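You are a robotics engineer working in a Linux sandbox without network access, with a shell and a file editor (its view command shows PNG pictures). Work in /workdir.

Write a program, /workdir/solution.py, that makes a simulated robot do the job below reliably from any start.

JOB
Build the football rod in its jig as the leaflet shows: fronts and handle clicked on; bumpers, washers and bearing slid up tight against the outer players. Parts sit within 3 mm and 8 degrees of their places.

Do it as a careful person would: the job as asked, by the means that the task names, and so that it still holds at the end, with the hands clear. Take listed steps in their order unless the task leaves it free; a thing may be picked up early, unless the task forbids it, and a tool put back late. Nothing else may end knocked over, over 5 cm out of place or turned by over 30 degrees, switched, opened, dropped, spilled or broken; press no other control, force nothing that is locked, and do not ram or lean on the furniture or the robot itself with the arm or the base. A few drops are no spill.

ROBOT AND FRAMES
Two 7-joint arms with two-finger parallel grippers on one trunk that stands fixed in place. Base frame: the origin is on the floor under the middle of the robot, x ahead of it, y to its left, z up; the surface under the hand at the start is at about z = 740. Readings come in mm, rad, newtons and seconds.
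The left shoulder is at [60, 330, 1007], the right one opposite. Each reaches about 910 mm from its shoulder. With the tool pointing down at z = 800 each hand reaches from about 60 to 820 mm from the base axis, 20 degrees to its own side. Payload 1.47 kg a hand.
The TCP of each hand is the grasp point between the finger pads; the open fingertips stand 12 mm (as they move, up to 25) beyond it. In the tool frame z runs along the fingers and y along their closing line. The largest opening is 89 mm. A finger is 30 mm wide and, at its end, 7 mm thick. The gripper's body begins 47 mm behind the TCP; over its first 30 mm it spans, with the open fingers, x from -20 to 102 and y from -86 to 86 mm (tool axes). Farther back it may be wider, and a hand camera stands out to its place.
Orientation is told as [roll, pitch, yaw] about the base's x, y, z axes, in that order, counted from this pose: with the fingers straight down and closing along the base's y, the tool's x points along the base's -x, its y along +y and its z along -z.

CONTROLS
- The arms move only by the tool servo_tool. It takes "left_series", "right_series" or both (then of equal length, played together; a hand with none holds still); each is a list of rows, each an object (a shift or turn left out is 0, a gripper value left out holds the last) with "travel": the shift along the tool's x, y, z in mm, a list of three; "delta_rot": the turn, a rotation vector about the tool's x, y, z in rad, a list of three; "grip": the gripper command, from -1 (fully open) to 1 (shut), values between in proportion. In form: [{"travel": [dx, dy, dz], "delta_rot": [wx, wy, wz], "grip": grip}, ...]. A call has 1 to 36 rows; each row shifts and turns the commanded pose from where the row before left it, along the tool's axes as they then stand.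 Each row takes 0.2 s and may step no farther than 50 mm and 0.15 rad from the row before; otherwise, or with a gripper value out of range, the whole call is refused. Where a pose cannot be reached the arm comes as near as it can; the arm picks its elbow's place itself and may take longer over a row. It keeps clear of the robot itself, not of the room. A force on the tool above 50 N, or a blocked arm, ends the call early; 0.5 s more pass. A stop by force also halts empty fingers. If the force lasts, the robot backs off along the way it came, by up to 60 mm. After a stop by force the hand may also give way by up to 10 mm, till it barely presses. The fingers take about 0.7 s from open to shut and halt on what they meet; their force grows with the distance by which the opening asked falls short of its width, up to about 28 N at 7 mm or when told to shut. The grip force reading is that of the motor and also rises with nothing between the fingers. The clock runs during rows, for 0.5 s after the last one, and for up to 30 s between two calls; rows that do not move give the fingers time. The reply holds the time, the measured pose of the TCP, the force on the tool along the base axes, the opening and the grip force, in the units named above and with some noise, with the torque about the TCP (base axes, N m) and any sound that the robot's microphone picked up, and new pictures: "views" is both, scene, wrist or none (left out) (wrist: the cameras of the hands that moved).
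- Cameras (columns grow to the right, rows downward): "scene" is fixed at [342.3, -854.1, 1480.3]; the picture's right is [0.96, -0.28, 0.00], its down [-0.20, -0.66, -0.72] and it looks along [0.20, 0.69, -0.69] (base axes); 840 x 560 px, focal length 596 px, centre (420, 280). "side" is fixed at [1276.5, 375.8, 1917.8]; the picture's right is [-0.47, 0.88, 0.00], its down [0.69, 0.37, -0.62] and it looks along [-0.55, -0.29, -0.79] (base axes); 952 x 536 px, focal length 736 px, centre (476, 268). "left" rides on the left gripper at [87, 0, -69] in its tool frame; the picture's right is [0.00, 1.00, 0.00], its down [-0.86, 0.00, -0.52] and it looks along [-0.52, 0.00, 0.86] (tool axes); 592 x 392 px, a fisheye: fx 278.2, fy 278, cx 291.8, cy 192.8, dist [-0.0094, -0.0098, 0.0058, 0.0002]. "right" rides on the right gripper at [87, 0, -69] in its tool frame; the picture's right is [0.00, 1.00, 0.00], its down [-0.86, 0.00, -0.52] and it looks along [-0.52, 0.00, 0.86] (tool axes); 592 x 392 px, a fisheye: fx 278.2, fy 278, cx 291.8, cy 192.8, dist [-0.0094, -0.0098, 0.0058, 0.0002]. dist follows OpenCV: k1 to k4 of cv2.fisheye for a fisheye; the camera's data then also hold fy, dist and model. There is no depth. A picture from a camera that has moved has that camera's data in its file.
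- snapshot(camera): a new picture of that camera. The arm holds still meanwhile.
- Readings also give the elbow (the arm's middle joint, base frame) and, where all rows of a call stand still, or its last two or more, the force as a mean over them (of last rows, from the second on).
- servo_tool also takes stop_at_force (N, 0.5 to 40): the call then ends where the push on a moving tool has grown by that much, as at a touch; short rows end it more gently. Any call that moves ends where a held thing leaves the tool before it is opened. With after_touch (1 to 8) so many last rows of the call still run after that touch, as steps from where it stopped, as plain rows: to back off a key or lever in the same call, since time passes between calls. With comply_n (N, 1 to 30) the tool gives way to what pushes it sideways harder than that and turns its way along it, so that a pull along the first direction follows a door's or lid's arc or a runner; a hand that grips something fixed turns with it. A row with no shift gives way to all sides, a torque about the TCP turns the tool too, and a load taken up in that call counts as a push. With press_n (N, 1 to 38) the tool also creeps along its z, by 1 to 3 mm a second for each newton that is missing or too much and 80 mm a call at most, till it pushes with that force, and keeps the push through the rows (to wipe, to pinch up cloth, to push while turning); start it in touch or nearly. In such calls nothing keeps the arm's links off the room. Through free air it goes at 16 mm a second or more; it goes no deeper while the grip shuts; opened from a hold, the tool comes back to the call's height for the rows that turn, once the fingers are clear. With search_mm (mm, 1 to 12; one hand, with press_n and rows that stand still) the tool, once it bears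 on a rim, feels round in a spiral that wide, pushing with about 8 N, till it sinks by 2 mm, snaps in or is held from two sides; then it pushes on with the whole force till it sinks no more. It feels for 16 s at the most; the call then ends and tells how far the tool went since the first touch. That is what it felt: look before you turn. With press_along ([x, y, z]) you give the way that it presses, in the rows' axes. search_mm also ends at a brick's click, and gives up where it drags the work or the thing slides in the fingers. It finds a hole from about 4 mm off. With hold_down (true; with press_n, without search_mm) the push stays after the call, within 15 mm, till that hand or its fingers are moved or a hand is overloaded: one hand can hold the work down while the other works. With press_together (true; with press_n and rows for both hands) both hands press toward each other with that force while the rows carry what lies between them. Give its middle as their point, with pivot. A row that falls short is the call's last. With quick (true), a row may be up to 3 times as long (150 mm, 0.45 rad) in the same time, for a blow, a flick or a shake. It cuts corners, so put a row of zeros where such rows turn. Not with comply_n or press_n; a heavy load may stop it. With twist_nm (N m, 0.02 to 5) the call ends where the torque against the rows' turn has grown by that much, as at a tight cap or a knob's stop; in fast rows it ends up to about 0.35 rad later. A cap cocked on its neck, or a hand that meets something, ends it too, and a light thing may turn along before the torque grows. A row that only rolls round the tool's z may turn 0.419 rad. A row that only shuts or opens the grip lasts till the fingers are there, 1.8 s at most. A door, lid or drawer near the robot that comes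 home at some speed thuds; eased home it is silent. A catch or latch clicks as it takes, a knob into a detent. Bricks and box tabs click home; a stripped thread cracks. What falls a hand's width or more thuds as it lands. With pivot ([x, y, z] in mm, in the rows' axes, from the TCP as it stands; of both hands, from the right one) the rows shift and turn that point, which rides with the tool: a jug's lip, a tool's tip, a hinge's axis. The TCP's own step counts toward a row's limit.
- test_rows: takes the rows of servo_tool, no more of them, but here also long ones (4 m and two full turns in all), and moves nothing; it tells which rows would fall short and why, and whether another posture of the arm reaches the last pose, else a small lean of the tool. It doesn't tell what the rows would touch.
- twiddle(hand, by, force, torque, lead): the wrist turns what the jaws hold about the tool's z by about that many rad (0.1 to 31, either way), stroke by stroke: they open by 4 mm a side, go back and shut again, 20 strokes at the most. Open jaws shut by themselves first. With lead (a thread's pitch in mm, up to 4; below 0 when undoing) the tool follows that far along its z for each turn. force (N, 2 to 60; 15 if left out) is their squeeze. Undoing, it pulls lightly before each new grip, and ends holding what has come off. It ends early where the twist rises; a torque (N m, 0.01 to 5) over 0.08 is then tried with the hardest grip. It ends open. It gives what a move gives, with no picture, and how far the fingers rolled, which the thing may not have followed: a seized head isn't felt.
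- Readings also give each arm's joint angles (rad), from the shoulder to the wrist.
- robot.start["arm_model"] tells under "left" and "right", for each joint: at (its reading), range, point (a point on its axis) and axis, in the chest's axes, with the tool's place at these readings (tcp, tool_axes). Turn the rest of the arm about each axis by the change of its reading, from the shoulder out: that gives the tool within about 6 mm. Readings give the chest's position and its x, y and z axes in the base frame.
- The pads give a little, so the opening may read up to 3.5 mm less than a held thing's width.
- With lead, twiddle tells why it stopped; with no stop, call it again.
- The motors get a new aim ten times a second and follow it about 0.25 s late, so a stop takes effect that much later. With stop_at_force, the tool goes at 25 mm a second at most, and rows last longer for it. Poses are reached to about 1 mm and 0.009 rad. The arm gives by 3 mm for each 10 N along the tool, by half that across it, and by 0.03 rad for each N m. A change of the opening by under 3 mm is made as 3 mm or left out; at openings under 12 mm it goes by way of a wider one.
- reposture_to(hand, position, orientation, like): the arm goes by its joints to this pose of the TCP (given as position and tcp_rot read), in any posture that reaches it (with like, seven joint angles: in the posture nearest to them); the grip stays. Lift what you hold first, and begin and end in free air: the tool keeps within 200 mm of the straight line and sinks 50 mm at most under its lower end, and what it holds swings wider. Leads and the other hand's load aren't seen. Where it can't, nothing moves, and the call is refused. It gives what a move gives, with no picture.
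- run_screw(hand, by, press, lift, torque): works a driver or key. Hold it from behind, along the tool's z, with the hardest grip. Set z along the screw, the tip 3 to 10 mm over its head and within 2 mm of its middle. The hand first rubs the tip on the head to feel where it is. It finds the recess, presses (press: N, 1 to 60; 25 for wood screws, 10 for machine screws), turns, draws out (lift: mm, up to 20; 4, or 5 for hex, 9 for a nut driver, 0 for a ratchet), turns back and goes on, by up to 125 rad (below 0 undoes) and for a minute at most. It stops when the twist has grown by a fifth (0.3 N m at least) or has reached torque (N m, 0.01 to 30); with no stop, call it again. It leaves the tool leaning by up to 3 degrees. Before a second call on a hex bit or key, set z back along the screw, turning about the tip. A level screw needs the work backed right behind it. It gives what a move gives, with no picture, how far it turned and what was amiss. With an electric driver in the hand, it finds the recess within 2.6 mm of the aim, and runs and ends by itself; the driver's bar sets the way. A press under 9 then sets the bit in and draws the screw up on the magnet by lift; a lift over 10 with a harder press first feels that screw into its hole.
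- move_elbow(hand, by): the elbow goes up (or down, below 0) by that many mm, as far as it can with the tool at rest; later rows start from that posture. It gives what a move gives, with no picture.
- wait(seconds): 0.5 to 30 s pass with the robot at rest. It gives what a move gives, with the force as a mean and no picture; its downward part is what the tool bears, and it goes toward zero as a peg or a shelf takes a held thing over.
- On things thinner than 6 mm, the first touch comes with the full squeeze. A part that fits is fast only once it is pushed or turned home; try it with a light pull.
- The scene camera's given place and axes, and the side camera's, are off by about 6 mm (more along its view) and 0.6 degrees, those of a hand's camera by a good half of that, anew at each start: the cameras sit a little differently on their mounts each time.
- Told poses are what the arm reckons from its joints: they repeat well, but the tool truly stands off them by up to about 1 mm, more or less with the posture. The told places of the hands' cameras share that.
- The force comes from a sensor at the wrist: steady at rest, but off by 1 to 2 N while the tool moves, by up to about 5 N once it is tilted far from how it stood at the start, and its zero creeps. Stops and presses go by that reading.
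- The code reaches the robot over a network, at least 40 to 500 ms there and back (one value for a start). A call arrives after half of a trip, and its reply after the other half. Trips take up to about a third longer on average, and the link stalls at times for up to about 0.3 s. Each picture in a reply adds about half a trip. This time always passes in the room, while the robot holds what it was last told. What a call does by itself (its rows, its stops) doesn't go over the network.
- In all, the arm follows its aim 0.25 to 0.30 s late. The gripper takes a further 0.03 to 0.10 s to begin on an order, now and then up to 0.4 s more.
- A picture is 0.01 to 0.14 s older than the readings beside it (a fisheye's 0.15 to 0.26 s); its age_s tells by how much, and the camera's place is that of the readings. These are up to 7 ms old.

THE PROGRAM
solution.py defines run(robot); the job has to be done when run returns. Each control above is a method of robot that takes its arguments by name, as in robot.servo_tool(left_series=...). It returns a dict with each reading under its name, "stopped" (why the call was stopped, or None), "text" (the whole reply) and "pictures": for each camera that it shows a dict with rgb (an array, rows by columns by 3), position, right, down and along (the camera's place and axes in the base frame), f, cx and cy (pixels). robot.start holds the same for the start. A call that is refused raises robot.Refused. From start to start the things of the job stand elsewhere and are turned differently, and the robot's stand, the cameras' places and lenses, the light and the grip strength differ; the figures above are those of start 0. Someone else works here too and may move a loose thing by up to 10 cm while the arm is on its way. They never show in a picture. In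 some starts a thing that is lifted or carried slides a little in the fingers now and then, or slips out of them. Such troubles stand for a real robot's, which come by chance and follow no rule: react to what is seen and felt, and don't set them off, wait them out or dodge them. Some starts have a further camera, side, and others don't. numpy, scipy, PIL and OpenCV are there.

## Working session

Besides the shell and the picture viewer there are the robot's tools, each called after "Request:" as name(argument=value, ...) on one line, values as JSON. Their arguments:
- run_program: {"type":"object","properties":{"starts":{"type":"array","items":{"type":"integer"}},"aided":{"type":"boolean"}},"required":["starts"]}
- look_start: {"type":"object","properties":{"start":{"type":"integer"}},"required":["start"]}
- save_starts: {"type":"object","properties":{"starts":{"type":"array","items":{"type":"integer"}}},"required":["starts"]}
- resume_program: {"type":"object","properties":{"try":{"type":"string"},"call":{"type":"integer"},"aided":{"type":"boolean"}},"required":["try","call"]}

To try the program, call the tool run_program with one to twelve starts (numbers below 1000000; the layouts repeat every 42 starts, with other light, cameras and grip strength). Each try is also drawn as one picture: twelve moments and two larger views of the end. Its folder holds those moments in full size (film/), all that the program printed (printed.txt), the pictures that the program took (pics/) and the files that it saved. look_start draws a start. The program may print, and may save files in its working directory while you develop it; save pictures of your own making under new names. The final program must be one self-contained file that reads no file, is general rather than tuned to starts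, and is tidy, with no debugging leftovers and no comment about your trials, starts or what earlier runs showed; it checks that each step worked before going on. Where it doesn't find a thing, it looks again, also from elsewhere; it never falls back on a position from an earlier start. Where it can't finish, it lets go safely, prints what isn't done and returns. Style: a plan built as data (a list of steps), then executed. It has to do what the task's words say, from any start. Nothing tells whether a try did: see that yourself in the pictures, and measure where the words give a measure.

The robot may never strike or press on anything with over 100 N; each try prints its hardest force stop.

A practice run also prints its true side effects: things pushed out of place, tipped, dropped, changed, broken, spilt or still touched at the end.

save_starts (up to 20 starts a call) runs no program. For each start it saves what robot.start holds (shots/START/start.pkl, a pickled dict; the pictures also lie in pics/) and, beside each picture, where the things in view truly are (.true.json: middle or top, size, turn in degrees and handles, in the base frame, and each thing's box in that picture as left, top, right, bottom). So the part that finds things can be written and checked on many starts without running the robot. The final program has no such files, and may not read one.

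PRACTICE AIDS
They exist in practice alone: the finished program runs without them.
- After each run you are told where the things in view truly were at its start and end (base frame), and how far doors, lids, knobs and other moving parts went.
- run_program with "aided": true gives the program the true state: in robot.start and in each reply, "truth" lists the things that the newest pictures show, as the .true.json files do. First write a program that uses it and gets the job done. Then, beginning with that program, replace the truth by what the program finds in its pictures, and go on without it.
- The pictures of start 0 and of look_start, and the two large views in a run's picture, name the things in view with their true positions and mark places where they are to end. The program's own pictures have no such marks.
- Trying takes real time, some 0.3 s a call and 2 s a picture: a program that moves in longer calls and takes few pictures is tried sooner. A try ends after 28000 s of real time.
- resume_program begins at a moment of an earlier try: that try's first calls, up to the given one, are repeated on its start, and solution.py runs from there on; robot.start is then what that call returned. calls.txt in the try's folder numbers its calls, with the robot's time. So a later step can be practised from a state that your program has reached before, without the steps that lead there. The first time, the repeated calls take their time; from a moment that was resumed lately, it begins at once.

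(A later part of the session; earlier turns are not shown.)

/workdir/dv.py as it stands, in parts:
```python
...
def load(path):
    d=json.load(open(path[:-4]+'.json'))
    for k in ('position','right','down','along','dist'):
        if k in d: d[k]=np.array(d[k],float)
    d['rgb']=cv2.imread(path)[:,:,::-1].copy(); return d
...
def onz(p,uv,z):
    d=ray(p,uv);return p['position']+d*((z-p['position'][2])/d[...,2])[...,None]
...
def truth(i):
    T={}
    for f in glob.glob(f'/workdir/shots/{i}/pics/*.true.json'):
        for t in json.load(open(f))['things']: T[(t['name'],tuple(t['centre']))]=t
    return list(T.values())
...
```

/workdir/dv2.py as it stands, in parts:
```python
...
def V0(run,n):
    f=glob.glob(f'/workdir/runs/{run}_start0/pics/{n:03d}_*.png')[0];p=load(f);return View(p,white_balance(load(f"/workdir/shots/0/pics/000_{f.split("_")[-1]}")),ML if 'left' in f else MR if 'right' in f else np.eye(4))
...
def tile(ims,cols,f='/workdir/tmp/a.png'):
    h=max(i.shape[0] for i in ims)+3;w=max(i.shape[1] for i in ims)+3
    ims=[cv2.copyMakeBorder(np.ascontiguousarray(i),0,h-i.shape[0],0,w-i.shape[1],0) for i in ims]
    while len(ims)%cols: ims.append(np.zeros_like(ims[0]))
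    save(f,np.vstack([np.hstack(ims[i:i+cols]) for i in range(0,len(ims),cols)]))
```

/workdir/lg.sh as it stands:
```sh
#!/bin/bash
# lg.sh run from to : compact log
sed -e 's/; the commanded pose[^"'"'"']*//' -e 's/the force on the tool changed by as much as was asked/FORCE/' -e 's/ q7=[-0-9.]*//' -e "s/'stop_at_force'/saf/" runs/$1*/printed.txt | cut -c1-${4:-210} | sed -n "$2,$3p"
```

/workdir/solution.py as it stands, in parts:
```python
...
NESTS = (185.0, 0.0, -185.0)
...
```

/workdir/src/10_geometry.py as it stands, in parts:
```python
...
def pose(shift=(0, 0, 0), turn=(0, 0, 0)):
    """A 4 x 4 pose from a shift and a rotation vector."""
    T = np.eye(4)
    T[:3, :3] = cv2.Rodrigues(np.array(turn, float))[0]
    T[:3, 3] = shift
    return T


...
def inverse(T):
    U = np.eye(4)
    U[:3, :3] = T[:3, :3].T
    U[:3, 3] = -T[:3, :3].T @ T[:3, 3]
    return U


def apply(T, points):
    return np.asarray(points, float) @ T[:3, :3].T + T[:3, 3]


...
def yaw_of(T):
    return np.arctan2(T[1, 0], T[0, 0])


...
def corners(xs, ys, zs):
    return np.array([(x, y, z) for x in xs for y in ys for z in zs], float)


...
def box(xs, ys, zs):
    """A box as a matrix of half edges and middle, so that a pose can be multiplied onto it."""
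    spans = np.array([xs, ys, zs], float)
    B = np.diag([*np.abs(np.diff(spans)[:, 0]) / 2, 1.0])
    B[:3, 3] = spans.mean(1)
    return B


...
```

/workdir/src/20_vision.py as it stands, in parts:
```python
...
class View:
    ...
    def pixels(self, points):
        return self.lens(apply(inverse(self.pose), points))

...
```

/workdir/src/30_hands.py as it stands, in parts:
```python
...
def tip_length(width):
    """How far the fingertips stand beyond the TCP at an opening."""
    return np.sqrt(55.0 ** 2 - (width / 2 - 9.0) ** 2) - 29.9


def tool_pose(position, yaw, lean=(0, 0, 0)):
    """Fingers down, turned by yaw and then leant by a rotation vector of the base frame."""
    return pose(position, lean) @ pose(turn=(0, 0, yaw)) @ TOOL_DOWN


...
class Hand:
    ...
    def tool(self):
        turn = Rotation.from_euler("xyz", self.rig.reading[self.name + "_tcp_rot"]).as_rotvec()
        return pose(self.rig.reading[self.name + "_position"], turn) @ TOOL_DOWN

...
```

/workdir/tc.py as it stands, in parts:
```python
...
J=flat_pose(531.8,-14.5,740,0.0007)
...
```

```bash
cd /workdir && cat dv.py mont.py t7.py; cat shots/0/pics/000_scene.true.json | head -c 5000; ls shots/0 shots/0/pics; for i in $(seq 0 19); do ls shots/$i/pics | grep -c side; done | tr '\n' ' '
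```

```text
import numpy as np, cv2, json, glob, pickle
def load(path):
    d=json.load(open(path[:-4]+'.json'))
    for k in ('position','right','down','along','dist'):
        if k in d: d[k]=np.array(d[k],float)
    d['rgb']=cv2.imread(path)[:,:,::-1].copy(); return d
def axes(p): return np.array([p['right'],p['down'],p['along']]).T
def proj(p,P):
    Q=(np.asarray(P,float)-p['position'])@axes(p)
    if p.get('model')=='fisheye':
        r=np.hypot(Q[...,0],Q[...,1]);t=np.arctan2(r,Q[...,2]);k=p['dist']
        td=t*(1+k[0]*t**2+k[1]*t**4+k[2]*t**6+k[3]*t**8);s=td/np.maximum(r,1e-9)
        return np.stack([p['cx']+p['f']*Q[...,0]*s,p['cy']+p['fy']*Q[...,1]*s],-1)
    return np.stack([p['cx']+p['f']*Q[...,0]/Q[...,2],p['cy']+p['f']*Q[...,1]/Q[...,2]],-1)
def ray(p,uv):
    uv=np.asarray(uv,float);x=(uv[...,0]-p['cx'])/p['f'];y=(uv[...,1]-p['cy'])/p.get('fy',p['f'])
    if p.get('model')=='fisheye':
        td=np.hypot(x,y);t=td.copy();k=p['dist']
        for _ in range(8): t=td/(1+k[0]*t**2+k[1]*t**4+k[2]*t**6+k[3]*t**8)
        s=np.sin(t)/np.maximum(td,1e-9);d=np.stack([x*s,y*s,np.cos(t)],-1)
    else:
        d=np.stack([x,y,np.ones_like(x)],-1);d/=np.linalg.norm(d,axis=-1,keepdims=True)
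    return d@axes(p).T
def onz(p,uv,z):
    d=ray(p,uv);return p['position']+d*((z-p['position'][2])/d[...,2])[...,None]
def ortho(p,x0,x1,y0,y1,z,s):
    xs=np.arange(x1,x0,-1/s);ys=np.arange(y1,y0,-1/s)
    X,Y=np.meshgrid(xs,ys,indexing='ij');uv=proj(p,np.stack([X,Y,np.full_like(X,z)],-1)).astype(np.float32)
    return cv2.remap(p['rgb'],uv[...,0],uv[...,1],cv2.INTER_CUBIC)
def truth(i):
    T={}
    for f in glob.glob(f'/workdir/shots/{i}/pics/*.true.json'):
        for t in json.load(open(f))['things']: T[(t['name'],tuple(t['centre']))]=t
    return list(T.values())
def save(f,im): cv2.imwrite(f,np.ascontiguousarray(im[:,:,::-1]) if im.ndim==3 else im)
import sys,cv2,numpy as np
# usage: mont.py out cols scale [rot] files...
out,cols,sc=sys.argv[1],int(sys.argv[2]),float(sys.argv[3]); fs=sys.argv[4:]
rot=False;crop=None
if fs[0]=='rot': rot=True; fs=fs[1:]
if fs[0].startswith('crop'): crop=[int(v) for v in fs[0][4:].split(',')]; fs=fs[1:]
ims=[]
for f in fs:
    im=cv2.imread(f)
    if crop: im=im[crop[1]:crop[3],crop[0]:crop[2]]
    if rot: im=im[::-1,::-1]
    im=cv2.resize(im,None,fx=sc,fy=sc,interpolation=cv2.INTER_CUBIC if sc>1 else cv2.INTER_AREA)
    cv2.putText(im,f.split('/')[-1][:-4],(4,14),0,.5,(0,255,255),1); ims.append(im)
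h=max(i.shape[0] for i in ims);w=max(i.shape[1] for i in ims)
ims=[cv2.copyMakeBorder(i,0,h-i.shape[0],0,w-i.shape[1],0) for i in ims]
while len(ims)%cols: ims.append(np.zeros_like(ims[0]))
cv2.imwrite(out,np.vstack([np.hstack(ims[i:i+cols]) for i in range(0,len(ims),cols)]))
def run(robot):
    rig=boot(robot);L,R=rig.hands;H=R
    A=np.array([545.2,-126,796.])
    H.aim=tool_pose((543.6,-255.9,812),-1.567)
    for i in range(5):
        H.move(shifted(H.aim,(0,3,0)),step=2);print('IN',H.tool[:3,3].round(1),H.force)
    show(rig,'bearing');show(rig,'washer')
    H.move(shifted(H.aim,(0,-14,0)),step=4);H.aim=H.tool;H.grip(50);H.move(shifted(H.aim,60*Z));H.look();show(rig,'bearing')
    name,y,z,half,dia='handle',-237,764,55,32
    g=tool_pose((0,0,tip_length(dia)-10),-np.pi/2)
    G=pose((640,y,z))@g
    H.move(shifted(G,90*Z),width=dia+10);H.settle(shifted(G,18*Z))
    H.move(shifted(H.aim,-18*Z),step=6,stop_at_force=4);H.grip(0);g=shifted(H.tool,(-640,-y,-z));H.look()
    H.move(shifted(H.aim,60*Z),step=20);H.look()
    E=A+(0,-(370+half),0)
    H.move(shifted(g,E+(0,-20,28)),step=25)
    if H.width<10: print('LOST');return
    H.settle(shifted(g,E+(0,-20,0)));H.look();show(rig,name)
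    H.settle(shifted(g,E+(0,-3,0)))
    goal=shifted(g,E)
    H.move(shifted(H.aim,(0,15,0)),step=3,stop_at_force=6);H.look()
    H.move(shifted(H.aim,(0,80,0)),step=4,stop_at_force=6);H.look();show(rig,name)
    for i in range(20):
        T=H.tool;W=goal.copy();W[1,3]=T[1,3]
        off=W[:3,3]-T[:3,3];turn=turn_of(W@inverse(T))
        N=H.aim.copy();N[:3,:3]=pose(turn=.7*turn)[:3,:3]@N[:3,:3];N[:3,3]+=.7*off+(0,3,0)
        H.move(N,step=2)
        print('IN',(H.tool[:3,3]-g[:3,3]-E).round(1),H.force,rig.reading['right_moment'],[t['centre'] for t in tr(rig,'handle')])
        if abs(H.force[1])>44 or 'heard' in rig.reading['text'] or H.width<10: break
    H.look();show(rig,'rod')
    for i in range(4):
        if abs(H.force[1])>2: H.move(shifted(H.aim,(0,.5*H.force[1],0)),step=4)
    H.aim=H.tool
    H.grip(dia+12);H.move(shifted(H.aim,60*Z));H.look()
    R.move(tool_pose((500,-400,950),-1.57));R.look();robot.wait(seconds=3);rig.reading.update(robot.snapshot(camera='scene'));show(rig,'')
{"time_s": 0.0, "things": [{"name": "player back", "centre": [746.0, -385.0, 747.0], "size": [34.0, 120.0, 15.0], "yaw": 106.0, "tilt": 0, "foot_top_z": [740.0, 755.0], "box": [553, 343, 618, 387]}, {"name": "player back", "centre": [517.0, -341.0, 747.0], "size": [34.0, 120.0, 15.0], "yaw": -123.0, "tilt": 0, "foot_top_z": [740.0, 755.0], "box": [393, 362, 473, 394]}, {"name": "player back", "centre": [548.0, -515.0, 747.0], "size": [34.0, 120.0, 15.0], "yaw": 50.0, "tilt": 0, "foot_top_z": [740.0, 755.0], "box": [452, 452, 542, 503]}, {"name": "football rod", "centre": [740.0, -70.0, 772.0], "size": [16.0, 16.0, 740.0], "yaw": -179.0, "tilt": 90, "foot_top_z": [764.0, 780.0], "box": [437, 128, 609, 387]}, {"name": "rod washer", "centre": [640.0, 98.0, 764.0], "size": [32.0, 32.0,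 4.0], "yaw": -180.0, "tilt": 90, "foot_top_z": [747.0, 781.0], "box": [418, 183, 434, 195]}, {"name": "rod bumper", "centre": [640.0, 48.0, 763.0], "size": [30.0, 30.0, 25.0], "yaw": -180.0, "tilt": 90, "foot_top_z": [747.0, 779.0], "box": [425, 196, 442, 215]}, {"name": "rod bumper", "centre": [640.0, -17.0, 763.0], "size": [30.0, 30.0, 25.0], "yaw": -180.0, "tilt": 90, "foot_top_z": [747.0, 779.0], "box": [435, 215, 453, 235]}, {"name": "rod washer", "centre": [640.0, -67.0, 764.0], "size": [32.0, 32.0, 4.0], "yaw": -180.0, "tilt": 90, "foot_top_z": [747.0, 781.0], "box": [444, 234, 461, 246]}, {"name": "rod bearing", "centre": [640.0, -122.0, 767.0], "size": [38.0, 38.0, 33.0], "yaw": -180.0, "tilt": 90, "foot_top_z": [747.0, 787.0], "box": [450, 245, 476, 273]}, {"name": "player front", "centre": [501.0, 346.0, 747.0], "size": [34.0, 120.0, 14.0], "yaw": 167.0, "tilt": 0, "foot_top_z": [740.0, 754.0], "box": [329, 129, 345, 162]}, {"name": "player front", "centre": [635.0, 265.0, 747.0], "size": [34.0, 120.0, 14.0], "yaw": -30.0, "tilt": 0, "foot_top_z": [740.0, 754.0], "box": [394, 140, 413, 169]}, {"name": "player front", "centre": [636.0, 369.0, 747.0], "size": [34.0, 120.0, 14.0], "yaw": 80.0, "tilt": 0, "foot_top_z": [740.0, 754.0], "box": [366, 125, 417, 138]}, {"name": "rod handle", "centre": [640.0, -237.0, 764.0], "size": [32.0, 32.0, 110.0], "yaw": -180.0, "tilt": 90, "foot_top_z": [747.0, 781.0], "box": [466, 277, 505, 335]}, {"name": "fittings rack", "centre": [639.0, -92.0, 749.0], "size": [420.0, 40.0, 18.0], "yaw": -90.0, "tilt": 0, "foot_top_z": [740.0, 758.0], "box": [414, 190, 510, 347]}, {"name": "rod rest", "centre": [739.0, -70.0, 756.0], "size": [500.0, 40.0, 33.0], "yaw": -89.0, "tilt": 0, "foot_top_z": [740.0, 773.0], "box": [449, 159, 574, 341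]}]}shots/0:
pics
start.pkl

shots/0/pics:
000_left.json
000_left.png
000_left.true.json
000_right.json
000_right.png
000_right.true.json
000_scene.json
000_scene.png
000_scene.true.json
000_side.json
000_side.png
000_side.true.json
3 3 3 3 3 3 3 3 3 3 3 3 3 3 3 3 3 3 3 3 
```

View /workdir/start0/pics/000_side.png

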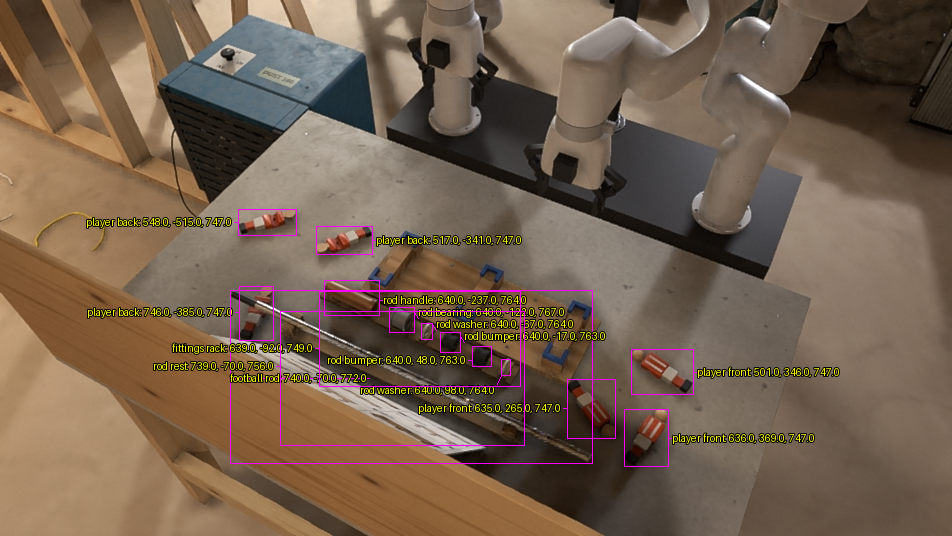

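View /workdir/shots/0/pics/000_scene.png

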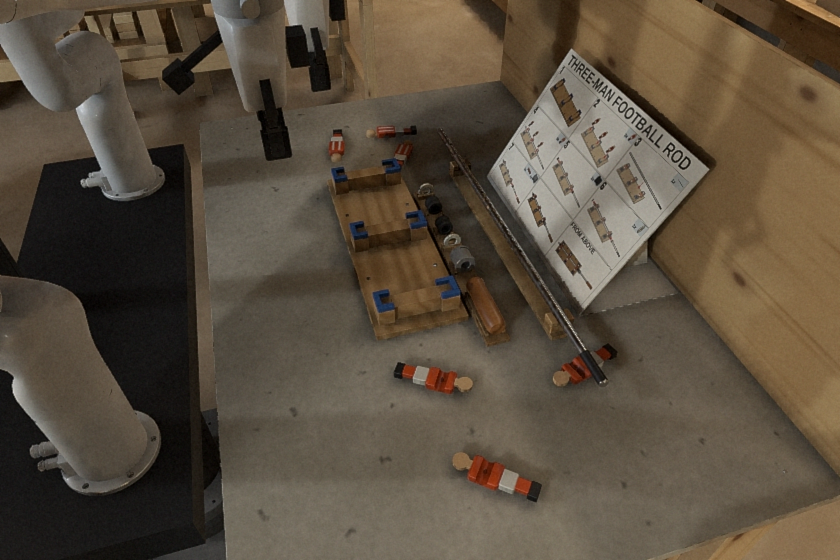

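```bash
cd /workdir && cat > m11.py <<'E'
from dv2 import *
JJ=pickle.load(open('tmp/jigs.pkl','rb'))
def stretch(T,side,sh):
    out=T[:3,3]-247*T[:3,2]-sh;along=out@T[:3,2]
    return np.hypot(along,np.sqrt(max(out@out-along**2,0))-76)
for i in range(20):
    st=pickle.load(open(f'shots/{i}/start.pkl','rb'))
    sh={s:np.add(st['chest position'],st['arm_model'][n]['point'][0]) for s,n in ((1,'left'),(-1,'right'))}
    T=truth(i);J=JJ[i]
    print(i,'J',J[:2,3].round(),round(np.degrees(yaw_of(J)),1),'sh',sh[1].round(),sh[-1].round(), 'chest',st['chest axes'][0])
    s=''
    for n in ('player back','player front','washer','bumper','bearing','handle','football rod','rack','rest'):
        for t in sorted([t for t in T if n in t['name']],key=lambda t:-t['centre'][1]):
            c=t['centre'];G=tool_pose((c[0],c[1],770),0)
            s+=f" {n.split()[-1][:4]}({c[0]:.0f},{c[1]:.0f},{t['yaw']:.0f})L{stretch(G,1,sh[1]):.0f}/R{stretch(G,-1,sh[-1]):.0f}"
    print(s)
    print('   nests',[f"L{stretch(J@tool_pose((0,y,70),0),1,sh[1]):.0f}/R{stretch(J@tool_pose((0,y,70),0),-1,sh[-1]):.0f}" for y in NESTS])
p=load('shots/0/pics/000_scene.png')
from dv import onz
print(onz(p,np.array([[200,122],[500,82],[838,470],[225,558],[650,558]]),740).round())
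E
python m11.py
```

```text
0 J [526. -14.] 0.2 sh [  60.  330. 1007.] [  60. -330. 1007.] chest [1.0, 0.0, 0.0]
 back(517,-341,-123)L736/R381 back(746,-385,106)L915/R612 back(548,-515,50)L900/R446 fron(636,369,80)L502/R830 fron(501,346,167)L366/R731 fron(635,265,-30)L503/R752 wash(640,98,-180)L549/R645 wash(640,-67,-180)L627/R561 bump(640,48,-180)L569/R616 bump(640,-17,-180)L600/R583 bear(640,-122,-180)L659/R540 hand(640,-237,-180)L735/R512 rod(740,-70,-179)L713/R652 rack(639,-92,-90)L641/R550 rest(739,-70,-89)L712/R651
   nests ['L419/R610', 'L506/R490', 'L632/R412']
1 J [528. -16.] 0.2 sh [  60.  330. 1007.] [  60. -330. 1007.] chest [1.0, 0.0004, 0.0]
 back(472,-366,-111)L733/R338 back(659,-424,19)L887/R530 back(516,-483,46)L856/R405 fron(592,469,-20)L474/R884 fron(628,291,156)L493/R766 fron(414,258,-20)L285/R610 wash(645,147,-179)L537/R679 wash(648,-18,-179)L607/R590 bump(646,97,-179)L555/R649 bump(647,32,-179)L582/R614 bear(649,-73,-179)L638/R567 hand(651,-188,-179)L710/R532 rod(739,-96,179)L726/R642 rack(648,-43,-89)L620/R578
   nests ['L422/R610', 'L509/R490', 'L634/R413']
2 J [524.  84.] 0.2 sh [  60.  330. 1007.] [  60. -330. 1007.] chest [1.0, 0.0004, 0.0]
 back(315,-155,-111)L472/R233 back(630,-250,-142)L737/R500 back(479,-384,122)L752/R347 fron(660,475,-2)L541/R928 fron(457,451,122)L339/R800 fron(367,239,-75)L244/R571 wash(657,299,178)L522/R791 wash(651,134,178)L547/R675 bump(655,249,178)L525/R754 bump(653,184,178)L535/R709 bear(650,79,178)L565/R642 hand(645,-36,178)L614/R579 rod(730,62,-179)L646/R700 rack(649,109,-92)L553/R659 rest(729,62,-89)L645/R699
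   nests ['L395/R683', 'L452/R548', 'L560/R445']
3 J [531.  84.] 0.1 sh [  60.  330. 1007.] [  60. -330. 1007.] chest [1.0, 0.0004, 0.0]
 back(431,-164,20)L542/R331 back(326,-215,-15)L531/R214 back(695,-304,-70)L821/R560 fron(628,572,-129)L541/R990 fron(623,410,22)L493/R854 fron(368,282,-31)L236/R609 wash(638,186,-175)L520/R699 wash(653,22,-175)L592/R614 bump(642,136,-175)L538/R670 bump(648,71,-175)L567/R636 bear(658,-33,-175)L624/R592 hand(667,-148,-175)L697/R558 rod(732,43,179)L655/R693 rack(654,-3,-85)L605/R602 rest(732,43,-91)L655/R693
   nests ['L402/R688', 'L458/R554', 'L565/R451']
4 J [583. -70.] -0.1 sh [  60.  330. 1007.] [  60. -330. 1007.] chest [1.0, 0.0004, 0.0]
 back(380,-258,-99)L593/R252 back(576,-336,75)L767/R440 back(367,-478,101)L788/R265 fron(633,340,-108)L497/R806 fron(697,215,152)L571/R763 fron(509,195,-64)L393/R615 wash(693,73,-175)L607/R675 wash(707,-91,-175)L696/R614 bump(697,23,-175)L631/R652 bump(703,-41,-175)L666/R629 bear(712,-146,-175)L731/R602 hand(721,-261,-175)L811/R589 rod(788,-100,178)L770/R688 rack(708,-116,-85)L711/R607
   nests ['L492/R613', 'L584/R510', 'L710/R455']
5 J [527. -16.] 0.1 sh [  60.  330. 1007.] [  60. -330. 1007.] chest [1.0, 0.0004, 0.0]
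 back(356,-245,-96)L571/R232 back(553,-354,-64)L767/R418 back(695,-392,1)L886/R562 fron(607,457,-66)L486/R882 fron(457,415,-12)L330/R768 fron(639,290,116)L504/R772 wash(685,166,175)L570/R722 wash(672,1,175)L619/R620 bump(681,116,175)L581/R689 bump(676,51,175)L600/R648 bear(667,-54,175)L642/R591 hand(657,-168,175)L702/R543 rod(747,-59,180)L714/R663 rack(668,-24,-95)L628/R605
   nests ['L421/R610', 'L508/R490', 'L633/R412']
6 J [580.  36.] 0.5 sh [  60.  330. 1007.] [  60. -330. 1007.] chest [1.0, 0.0004, 0.0]
 back(557,-214,-78)L661/R434 back(467,-299,-99)L673/R332 back(541,-422,98)L817/R414 fron(712,438,14)L585/R931 fron(491,411,105)L363/R781 fron(705,262,-12)L573/R799 wash(681,156,-180)L569/R712 wash(683,-9,-179)L633/R625 bump(682,106,-179)L585/R684 bump(682,41,-180)L610/R648 bear(683,-64,-179)L661/R601 hand(684,-179,-179)L729/R566 rod(788,36,179)L709/R739 rack(682,-34,-89)L645/R613
   nests ['L456/R683', 'L524/R562', 'L634/R479']
7 J [586. -19.] -0.1 sh [  60.  330. 1007.] [  60. -330. 1007.] chest [1.0, 0.0004, 0.0]
 back(429,-205,-164)L574/R314 back(508,-319,-84)L713/R372 back(676,-397,3)L877/R544 fron(734,455,-141)L610/R959 fron(523,327,108)L387/R728 fron(707,311,159)L571/R835 wash(686,130,-174)L581/R701 wash(704,-34,-174)L664/R633 bump(691,80,-174)L603/R677 bump(699,16,-174)L636/R651 bear(710,-88,-174)L697/R618 hand(723,-203,-174)L775/R599 rod(792,-42,179)L745/R711 rack(706,-59,-84)L678/R625
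   nests ['L478/R649', 'L558/R538', 'L676/R468']
8 J [529.  83.] 0.7 sh [  60.  330. 1007.] [  60. -330. 1007.] chest [1.0, 0.0, 0.0]
 back(382,-229,-171)L569/R262 back(586,-288,-99)L736/R452 back(530,-426,29)L814/R404 fron(469,519,28)L375/R867 fron(610,391,30)L478/R831 fron(360,203,141)L250/R536 wash(640,222,-175)L514/R725 wash(655,58,-175)L578/R635 bump(645,173,-175)L530/R696 bump(651,108,-175)L556/R660 bear(661,3,-175)L608/R611 hand(671,-111,-175)L678/R573 rod(739,52,180)L658/R703 rack(656,33,-85)L590/R622 rest(739,52,-90)L658/R703
   nests ['L398/R685', 'L456/R551', 'L565/R450']
9 J [585.  87.] 0.2 sh [  60.  330. 1007.] [  60. -330. 1007.] chest [1.0, 0.0, 0.0]
 back(602,-199,-93)L681/R482 back(681,-311,-119)L816/R545 back(469,-325,71)L696/R333 fron(427,515,79)L335/R845 fron(442,377,144)L309/R728 fron(688,366,-179)L553/R861 wash(710,217,-177)L584/R774 wash(719,53,-177)L639/R686 bump(713,168,-177)L597/R745 bump(716,103,-177)L618/R710 bear(723,-2,-177)L665/R664 hand(729,-117,-177)L729/R626 rod(793,14,-180)L722/R734 rack(720,28,-87)L650/R675
   nests ['L455/R724', 'L505/R597', 'L604/R501']
10 J [532. -18.] 0.1 sh [  60.  330. 1007.] [  60. -330. 1007.] chest [1.0, 0.0004, 0.0]
 back(560,-366,2)L781/R425 back(643,-372,150)L837/R509 back(346,-409,70)L716/R221 fron(434,471,-97)L324/R808 fron(561,389,-2)L429/R800 fron(538,257,91)L408/R681 wash(644,156,-179)L533/R684 wash(647,-9,-179)L602/R593 bump(645,106,-179)L551/R654 bump(646,41,-179)L577/R618 bear(648,-64,-179)L632/R569 hand(650,-179,-179)L703/R533 rod(728,-36,178)L686/R654 rack(647,-34,-89)L615/R581 rest(728,-36,-92)L686/R654
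   nests ['L426/R611', 'L513/R493', 'L639/R417']
11 J [536.  37.] -0.0 sh [  60.  330. 1007.] [  60. -330. 1007.] chest [1.0, 0.0004, 0.0]
 back(338,-140,46)L470/R261 back(444,-352,-140)L707/R309 back(647,-390,131)L853/R514 fron(647,419,69)L518/R876 fron(510,367,-134)L375/R754 fron(722,274,94)L588/R820 wash(655,163,-178)L542/R697 wash(659,-2,-178)L609/R607 bump(656,113,-178)L558/R667 bump(658,48,-178)L585/R631 bear(661,-57,-178)L639/R584 hand(664,-172,-178)L709/R548 rod(724,-17,-179)L673/R658 rack(659,-27,-88)L621/R595
   nests ['L415/R655', 'L486/R528', 'L601/R437']
12 J [581. 136.] -0.2 sh [  60.  330. 1007.] [  60. -330. 1007.] chest [1.0, 0.0004, 0.0]
 back(466,-107,-110)L521/R387 back(623,-215,101)L708/R499 back(625,-381,-58)L832/R492 fron(619,560,-124)L529/R975 fron(820,518,172)L707/R1063 fron(479,437,-171)L357/R798 wash(682,302,-177)L547/R811 wash(690,137,-177)L583/R708 bump(685,252,-177)L554/R778 bump(688,187,-177)L568/R738 bear(693,82,-177)L604/R679 hand(698,-33,-177)L658/R628 rod(778,46,-179)L696/R735 rack(690,112,-87)L591/R694
   nests ['L448/R760', 'L483/R625', 'L570/R518']
13 J [583.  81.] -0.3 sh [  60.  330. 1007.] [  60. -330. 1007.] chest [1.0, 0.0, 0.0]
 back(459,-147,-119)L546/R363 back(659,-264,178)L768/R527 back(576,-271,-23)L716/R443 fron(643,580,-118)L558/R1005 fron(613,488,105)L499/R912 fron(556,382,57)L423/R792 wash(698,219,-178)L572/R766 wash(702,54,-178)L623/R672 bump(699,169,-178)L583/R735 bump(701,104,-178)L604/R698 bear(704,-1,-178)L648/R647 hand(707,-116,-178)L710/R606 rod(790,100,179)L689/R771 rack(702,29,-88)L633/R660
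   nests ['L455/R720', 'L506/R592', 'L605/R496']
14 J [524.  84.] -0.1 sh [  60.  330. 1007.] [  60. -330. 1007.] chest [1.0, 0.0, 0.0]
 back(410,-169,-111)L534/R310 back(519,-278,-70)L686/R386 back(434,-423,38)L765/R310 fron(585,485,-135)L472/R894 fron(334,409,-50)L210/R712 fron(396,241,160)L272/R587 wash(657,193,177)L537/R718 wash(648,28,177)L585/R613 bump(654,143,177)L547/R684 bump(651,78,177)L567/R642 bear(645,-27,177)L609/R583 hand(639,-141,177)L670/R533 rod(723,31,-180)L651/R679 rack(646,3,-93)L595/R598 rest(723,31,-90)L651/R679
   nests ['L395/R683', 'L452/R548', 'L559/R444']
15 J [578.  81.] -0.4 sh [  60.  330. 1007.] [  60. -330. 1007.] chest [1.0, 0.0004, 0.0]
 back(516,-200,-99)L623/R398 back(433,-342,-14)L693/R297 back(583,-360,104)L790/R448 fron(719,546,47)L617/R1020 fron(668,386,25)L535/R863 fron(378,360,-53)L244/R684 wash(712,240,178)L582/R790 wash(706,75,178)L618/R686 bump(710,190,178)L589/R756 bump(708,125,178)L604/R716 bear(705,20,178)L640/R658 hand(701,-95,178)L693/R607 rod(787,43,178)L706/R741 rack(704,50,-92)L626/R672
   nests ['L450/R716', 'L501/R587', 'L601/R491']
16 J [583.  32.] -0.1 sh [  60.  330. 1007.] [  60. -330. 1007.] chest [1.0, 0.0004, 0.0]
 back(429,-297,-139)L651/R294 back(672,-297,69)L800/R537 back(540,-374,-155)L776/R406 fron(610,461,86)L489/R888 fron(531,376,66)L397/R773 fron(710,334,176)L574/R853 wash(714,191,176)L592/R760 wash(703,27,176)L635/R659 bump(711,141,176)L602/R728 bump(706,77,176)L618/R688 bear(699,-28,176)L656/R631 hand(690,-143,176)L712/R581 rod(785,2,177)L720/R721 rack(700,2,-94)L643/R645
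   nests ['L462/R683', 'L528/R562', 'L637/R478']
17 J [525. -18.] -0.2 sh [  60.  330. 1007.] [  60. -330. 1007.] chest [1.0, 0.0004, 0.0]
 back(403,-158,46)L521/R308 back(485,-330,-81)L709/R349 back(559,-512,-46)L903/R455 fron(564,381,12)L431/R795 fron(639,245,12)L509/R740 fron(370,184,21)L267/R524 wash(673,65,179)L592/R653 wash(669,-100,179)L670/R575 bump(672,15,179)L612/R627 bump(670,-50,179)L643/R595 bear(668,-155,179)L702/R557 hand(665,-270,179)L776/R532 rod(733,-65,-179)L704/R647
   nests ['L421/R607', 'L508/R486', 'L633/R408']
18 J [574.  84.] 0.1 sh [  60.  330. 1007.] [  60. -330. 1007.] chest [1.0, 0.0004, 0.0]
 back(467,-114,28)L527/R385 back(611,-223,-145)L705/R486 back(618,-347,90)L802/R483 fron(361,508,127)L274/R815 fron(760,501,67)L645/R1011 fron(493,421,-133)L367/R791 wash(709,210,-178)L584/R768 wash(716,45,-178)L639/R680 bump(711,160,-178)L597/R739 bump(713,95,-178)L618/R703 bear(718,-10,-178)L665/R656 hand(723,-124,-178)L728/R619 rod(790,54,-179)L705/R749
   nests ['L444/R715', 'L496/R586', 'L597/R490']
19 J [583. -19.] -0.0 sh [  60.  330. 1007.] [  60. -330. 1007.] chest [1.0, 0.0004, 0.0]
 back(679,-364,-95)L854/R544 back(535,-430,64)L820/R410 back(680,-454,120)L924/R556 fron(511,371,-101)L377/R758 fron(674,290,18)L539/R797 fron(537,259,72)L406/R682 wash(688,152,-178)L577/R716 wash(693,-13,-178)L644/R632 bump(689,102,-178)L593/R687 bump(692,37,-178)L621/R655 bear(696,-68,-178)L674/R612 hand(699,-183,-178)L744/R580 rod(796,-40,180)L748/R715 rack(693,-38,-88)L656/R621
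   nests ['L475/R647', 'L555/R535', 'L673/R465']
[[ 197.  588.  740.]
 [ 995.  583.  740.]
 [ 997. -626.  740.]
 [ 198. -511.  740.]
 [ 690. -656.  740.]]
```

```bash
cd /workdir && cat runs/011_start0/pics/260_left.json 2>/dev/null || ls runs/011_start0/pics | head -150 | tr '\n' ' '; echo; sed -n 150,175p runs/011_start0/calls.txt | cut -c1-200; python -c "
import pickle
s=pickle.load(open('shots/0/start.pkl','rb'));print(list(s));print(s['text']);print({k:v for k,v in s['pictures']['left'].items() if k!='rgb'})"; grep -n "heard\|left the tool" runs/01[12]*/printed.txt | cut -c1-330
```

```text
152_left.json 152_left.png 158_left.json 158_left.png 162_left.json 162_left.png 174_left.json 174_left.png 188_left.json 188_left.png 195_left.json 195_left.png 199_left.json 199_left.png 211_left.json 211_left.png 224_left.json 224_left.png 233_left.json 233_left.png 237_left.json 237_left.png 247_left.json 247_left.png 256_left.json 256_left.png 263_left.json 263_left.png 265_left.json 265_left.png 268_left.json 268_left.png 280_left.json 280_left.png 283_left.json 283_left.png 286_left.json 286_left.png 291_right.json 291_right.png 297_right.json 297_right.png 299_right.json 299_right.png 306_right.json 306_right.png 319_right.json 319_right.png 323_right.json 323_right.png 326_right.json 326_right.png 333_left.json 333_left.png 339_left.json 339_left.png 342_left.json 342_left.png 348_left.json 348_left.png 354_left.json 354_left.png 357_left.json 357_left.png 360_left.json 360_left.png 366_right.json 366_right.png 373_right.json 373_right.png 375_right.json 375_right.png 379_right.json 379_right.png 387_right.json 387_right.png 390_right.json 390_right.png 393_right.json 393_right.png 399_right.json 399_right.png 407_right.json 407_right.png 409_right.json 409_right.png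 415_right.json 415_right.png 433_right.json 433_right.png 436_right.json 436_right.png 439_right.json 439_right.png 442_right.json 442_right.png 446_right.json 446_right.png 448_right.json 448_right.png 452_right.json 452_right.png 478_right.json 478_right.png 481_right.json 481_right.png 483_right.json 483_right.png 
150 224.3 s servo_tool
151 225.5 s wait
152 227.2 s servo_tool
153 228.3 s wait
154 229.2 s servo_tool
155 230.1 s servo_tool
156 231.0 s servo_tool
157 231.9 s servo_tool
158 232.1 s snapshot
159 233.8 s servo_tool
160 235.5 s servo_tool
161 242.2 s servo_tool
162 243.3 s servo_tool
163 244.2 s servo_tool
164 244.3 s snapshot
165 246.7 s servo_tool
166 247.8 s servo_tool
167 248.7 s servo_tool
168 248.8 s snapshot
169 250.2 s servo_tool
170 251.3 s servo_tool
171 252.2 s servo_tool
172 253.1 s servo_tool
173 254.0 s servo_tool
174 256.1 s servo_tool
175 257.4 s servo_tool
['stopped', 'text', 'time_s', 'left_position', 'left_tcp_rot', 'left_wrist_force', 'left_moment', 'left_width', 'left_grip_force', 'left_joint angles', 'left_elbow', 'right_position', 'right_tcp_rot', 'right_wrist_force', 'right_moment', 'right_width', 'right_grip_force', 'right_joint angles', 'right_elbow', 'chest position', 'chest axes', 'pictures', 'arm_model']
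time_s: 0.0
left_position: [449.4, 111.2, 1038.0]
left_tcp_rot: [0.0, 0.0, 0.0]
left_wrist_force: [0.0, 0.0, 0.0]
left_moment: [0.0, 0.0, 0.0]
left_width: 88.8
left_grip_force: 0.1
left_joint angles: [0.476, -0.11, 0.035, 1.958, 0.003, 1.293, -2.632]
left_elbow: [76.9, 319.0, 1304.0]
right_position: [357.4, -160.1, 1094.1]
right_tcp_rot: [0.0, 0.0, 0.0]
right_wrist_force: [0.0, 0.0, 0.0]
right_moment: [0.0, 0.0, 0.0]
right_width: 88.8
right_grip_force: 0.1
right_joint angles: [1.117, -0.517, -0.44, 2.105, -0.213, 1.513, -2.4]
right_elbow: [35.0, -433.0, 1284.9]
chest position: [-0.1, -0.0, 1006.9]
chest axes: [[1.0, 0.0, 0.0], [0.0, 1.0, 0.0], [0.0, 0.0, 1.0]]
{'position': array([ 362.7,  111.1, 1107.2]), 'right': array([-5.e-04,  1.e+00, -2.e-04]), 'down': array([8.556e-01, 5.000e-04, 5.177e-01]), 'along': array([ 5.177e-01,  1.000e-04, -8.556e-01]), 'f': 278.2, 'cx': 291.8, 'cy': 192.8, 'fy': 278.0, 'dist': array([-0.0094, -0.0098,  0.0058,  0.0002]), 'model': 'fisheye', 'age_s': 0.206}
runs/011_start0/printed.txt:27:   [212s] l n=3 {'press_n': 25} p=[542.1, 169.7, 834.1] yaw=-3.131 lean=[-0.002 -0.   ] w=0.0 g=21.9 F=[-9.6, 2.5, 24.5] q7=0.052 ['heard: snap']
runs/011_start0/printed.txt:61:   [260s] l n=3 {'press_n': 36} p=[542.2, -15.3, 834.4] yaw=3.137 lean=[ 0.002 -0.   ] w=0.0 g=22.2 F=[-14.8, 11.6, 36.3] q7=0.764 ['heard: snap']
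runs/011_start0/printed.txt:93:   [306s] l n=3 {'press_n': 36} p=[542.2, -199.5, 834.5] yaw=-3.140 lean=[-0.007 -0.003] w=0.0 g=21.7 F=[-10.8, 13.0, 34.4] q7=0.909 ['heard: snap']
runs/011_start0/printed.txt:305:   [552s] r n=8  p=[580.4, -446.9, 853.0] yaw=-1.573 lean=[ 0.002 -0.   ] w=0.0 g=21.6 F=[0.6, 0.0, -0.2] q7=-1.785 ['stopped in row 6 (right hand): the held thing left the tool; the commanded pose is now the measured one']
runs/011_start0/printed.txt:356:   [588s] r n=3  p=[532.9, -499.7, 908.3] yaw=-1.633 lean=[-0.044 -0.03 ] w=45.2 g=0.0 F=[1.6, -7.1, 1.7] q7=-1.82 ['heard: pop', 'stops so far: 1, the hardest at 68 N', 'stopped in row 3 (right hand): the force on the tool passed its limit at 68 N (the readings are from after the stop); the comma
runs/012_start0/printed.txt:41:   [577s] r n=2  p=[544.8, -488.0, 810.7] yaw=-1.571 lean=[ 0.002 -0.   ] w=31.7 g=28.0 F=[0.2, -12.2, -2.6] q7=-1.897 ['heard: snap']
```

```bash
cd /workdir && python - <<'E'
s=open('src/30_hands.py').read()
s=s.replace('''def tool_pose(position''','''def finger_boxes(width):
    """The fingers, their links and the palm, in the tool's frame."""
    half, tip = width / 2, tip_length(width)
    parts = [((-15, 15), (half, half + 7), (tip - 10, tip)), ((-15, 15), (half, half + 12), (tip - 45, tip - 10)),
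             ((-16, 16), (half - 2, half + 24), (tip - 60, tip - 45)), ((-18, 18), (0, half + 45), (tip - 105, tip - 60))]
    return np.array([box(xs, side * np.array(ys), zs) for xs, ys, zs in parts for side in (-1, 1)])


def gripper_boxes(width):
    body = [box((-20, 102), (-50, 50), (-77, -47)), box((-45, 110), (-52, 52), (-140, -77)), box((-60, 60), (-60, 60), (-300, -140))]
    return np.concatenate([finger_boxes(width), body])


def tool_pose(position''',1)
open('src/30_hands.py','w').write(s)
E
cat >> dv2.py <<'E'
CAM=pose((87,0,-69));CAM[:3,:3]=np.array([[0,1,0],[-.8556,0,-.5177],[-.5177,0,.8556]]).T
def VW(run,n,w):
    v=V0(run,n);v.tool=v.told@inverse(CAM);v.blockers=list(v.tool@finger_boxes(w));return v
def wire(im,v,boxes,s,col=(0,255,255)):
    for B in boxes:
        c=apply(B,corners((-1,1),(-1,1),(-1,1)))
        for i in range(8):
            for k in (1,2,4):
                if not i&k:
                    p=v.pixels(np.linspace(c[i],c[i|k],10));cv2.polylines(im,[((p+.5)*s).astype(np.int32)],False,col,1)
    return im
def img(v,s=2,gain=1.4): return cv2.resize(np.clip(v.rgb*gain,0,255).astype(np.uint8),None,fx=s,fy=s,interpolation=cv2.INTER_CUBIC)
E
cat > m12.py <<'E'
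from dv2 import *
ims=[]
for n,w in ((158,50),(162,32),(268,27),(483,88)):
    v=VW('011',n,w);ims.append(wire(img(v,1.4,2),v,v.blockers,1.4))
tile(ims,2)
E
python m12.py; ./lg.sh 011 1 40 200
```

```text
['stopped', 'text', 'time_s', 'left_position', 'left_tcp_rot', 'left_wrist_force', 'left_moment', 'left_width', 'left_grip_force', 'left_joint angles', 'left_elbow', 'right_position', 'right_tcp_rot',
   [177s] l n=2  p=[525.1, 43.9, 916.4] yaw=1.572 lean=[-0.005 -0.298] w=34.0 g=0.1 F=[-0.1, -0.1, 0.1] 
   [177s] r n=2  p=[525.3, -260.6, 914.5] yaw=-1.567 lean=[ 0.003 -0.297] w=34.0 g=0.0 F=[0.5, -0.3, -0.4] 
   [179s] r n=6  p=[399.1, -449.6, 1000.0] yaw=-1.574 lean=[ 0.005 -0.009] w=34.0 g=0.0 F=[0.5, -0.2, 0.3] 
   [181s] l n=7  p=[501.1, 346.0, 900.2] yaw=1.569 lean=[0.    0.003] w=34.0 g=0.0 F=[0.2, 0.1, 0.2] 
   [183s] l n=2  p=[503.8, 359.8, 837.2] yaw=1.342 lean=[-0.001 -0.002] w=50.2 g=0.0 F=[0.1, 0.1, 0.3] 
   [185s] l n=1  p=[504.1, 360.5, 796.9] yaw=1.346 lean=[0.001 0.005] w=50.2 g=0.0 F=[0.2, 0.1, 0.5] 
   [187s] l n=1  p=[505.0, 359.1, 791.9] yaw=1.346 lean=[0.001 0.003] w=50.2 g=0.0 F=[0.4, 0.1, 0.3] 
   [188s] l n=1  p=[504.4, 359.4, 791.8] yaw=1.346 lean=[0.001 0.003] w=50.2 g=0.0 F=[0.1, 0.0, 0.2] 
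   [190s] l n=3 {saf: 5} p=[504.0, 360.0, 766.4] yaw=1.346 lean=[0.001 0.003] w=50.2 g=0.1 F=[0.1, 0.1, 0.2] 
   [191s] l n=1  p=[504.1, 359.9, 766.8] yaw=1.344 lean=[0.001 0.003] w=34.0 g=27.9 F=[0.0, 0.1, 0.4] 
   [196s] l n=18  p=[516.9, 170.0, 862.3] yaw=3.138 lean=[ 0.003 -0.003] w=34.0 g=27.3 F=[0.0, 0.3, -0.1] 
   [197s] l n=2  p=[517.6, 170.7, 836.7] yaw=3.138 lean=[ 0.002 -0.003] w=34.0 g=27.3 F=[0.0, 0.1, 0.0] 
   [199s] l n=9 {saf: 4} p=[517.8, 170.6, 823.8] yaw=3.138 lean=[ 0.002 -0.005] w=34.0 g=27.7 F=[0.4, -0.1, 1.1] ["stopped in row 9 (left hand): FORCE's line, as far along as the tool got"]
LEFT [0.4 0.2 1. ]
   [201s] l n=1  p=[517.8, 170.6, 823.7] yaw=3.138 lean=[ 0.002 -0.003] w=45.9 g=0.0 F=[0.3, 0.0, 0.3] 
   [202s] l n=1  p=[517.0, 169.8, 857.1] yaw=-3.135 lean=[-0.009  0.002] w=45.9 g=0.1 F=[-0.1, -0.2, 0.5] 
TRUTH [('player front', [532.0, 171.0, 804.0], -90.0, 1), ('player front', [635.0, 265.0, 747.0], -30.0, 0), ('player front', [636.0, 369.0, 747.0], 80.0, 0)]
   [203s] l n=1  p=[517.2, 170.3, 856.9] yaw=-3.133 lean=[-0.007  0.004] w=0.0 g=22.9 F=[0.2, 0.1, 0.2] 
   [204s] l n=2  p=[542.1, 170.8, 842.4] yaw=-3.135 lean=[-0.007  0.004] w=0.0 g=22.8 F=[0.1, 0.1, 0.1] 
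   [205s] l n=1  p=[541.8, 171.0, 842.5] yaw=-3.133 lean=[-0.009  0.004] w=0.0 g=23.0 F=[0.0, 0.1, 0.2] 
   [206s] l n=1  p=[541.4, 169.9, 842.4] yaw=-3.135 lean=[-0.007  0.004] w=0.0 g=22.6 F=[0.1, 0.2, 0.2] 
   [207s] l n=1  p=[541.4, 170.0, 842.4] yaw=-3.133 lean=[-0.007  0.004] w=0.0 g=22.7 F=[0.1, 0.1, 0.2] 
   [209s] l n=7 {saf: 4} p=[541.8, 169.9, 835.5] yaw=-3.134 lean=[-0.     0.002] w=0.0 g=21.7 F=[0.4, -0.1, 0.7] ["stopped in row 7 (left hand): FORCE's line, as far along as the tool got"]
   [210s] l n=3 {'press_n': 15} p=[542.4, 169.7, 835.0] yaw=-3.133 lean=[-0.002 -0.002] w=0.0 g=22.3 F=[-4.8, 1.2, 15.6] 
LEFT -0.5
   [212s] l n=3 {'press_n': 25} p=[542.1, 169.7, 834.1] yaw=-3.131 lean=[-0.002 -0.   ] w=0.0 g=21.9 F=[-9.6, 2.5, 24.5] ['heard: snap']
LEFT -1.4
   [213s] l n=3 {'press_n': 36} p=[542.3, 169.6, 834.0] yaw=-3.132 lean=[-0.003  0.002] w=0.0 g=21.5 F=[-15.6, 4.0, 37.0] 
LEFT -1.5
   [214s] l n=1  p=[540.8, 171.4, 854.7] yaw=3.135 lean=[-0.002  0.002] w=50.2 g=0.0 F=[0.1, 0.0, 0.2] 
TRUTH [('player front', [532.0, 170.0, 803.0], -90.0, 0), ('player front', [635.0, 265.0, 747.0], -30.0, 0), ('player front', [636.0, 369.0, 747.0], 80.0, 0)]
   [216s] l n=2  p=[540.5, 171.2, 914.5] yaw=3.133 lean=[-0.002  0.   ] w=50.2 g=0.1 F=[-0.1, -0.2, -0.1] 
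   [219s] l n=13  p=[635.3, 367.7, 900.4] yaw=1.571 lean=[-0.     0.001] w=50.2 g=0.1 F=[0.2, -0.3, 0.5] 
   [224s] l n=14  p=[649.4, 366.9, 837.1] yaw=-0.173 lean=[ 0.002 -0.   ] w=50.2 g=0.0 F=[0.3, 0.0, 0.1] 
   [227s] l n=1  p=[649.5, 367.2, 797.1] yaw=-0.173 lean=[ 0.002 -0.   ] w=50.2 g=0.1 F=[0.1, 0.0, 0.2] 
   [229s] l n=1  p=[649.7, 367.1, 792.7] yaw=-0.173 lean=[ 0.002 -0.   ] w=50.2 g=0.0 F=[0.2, -0.1, 0.2] 
   [230s] l n=1  p=[649.6, 367.3, 791.2] yaw=-0.173 lean=[ 0.002 -0.   ] w=50.2 g=0.1 F=[0.1, -0.1, 0.2] 
   [231s] l n=1  p=[650.2, 366.1, 791.4] yaw=-0.173 lean=[ 0.002 -0.   ] w=50.2 g=0.0 F=[0.2, -0.2, 0.3] 
   [232s] l n=1  p=[650.2, 366.0, 791.4] yaw=-0.173 lean=[ 0.002 -0.   ] w=50.2 g=0.1 F=[0.1, -0.1, 0.3] 
```

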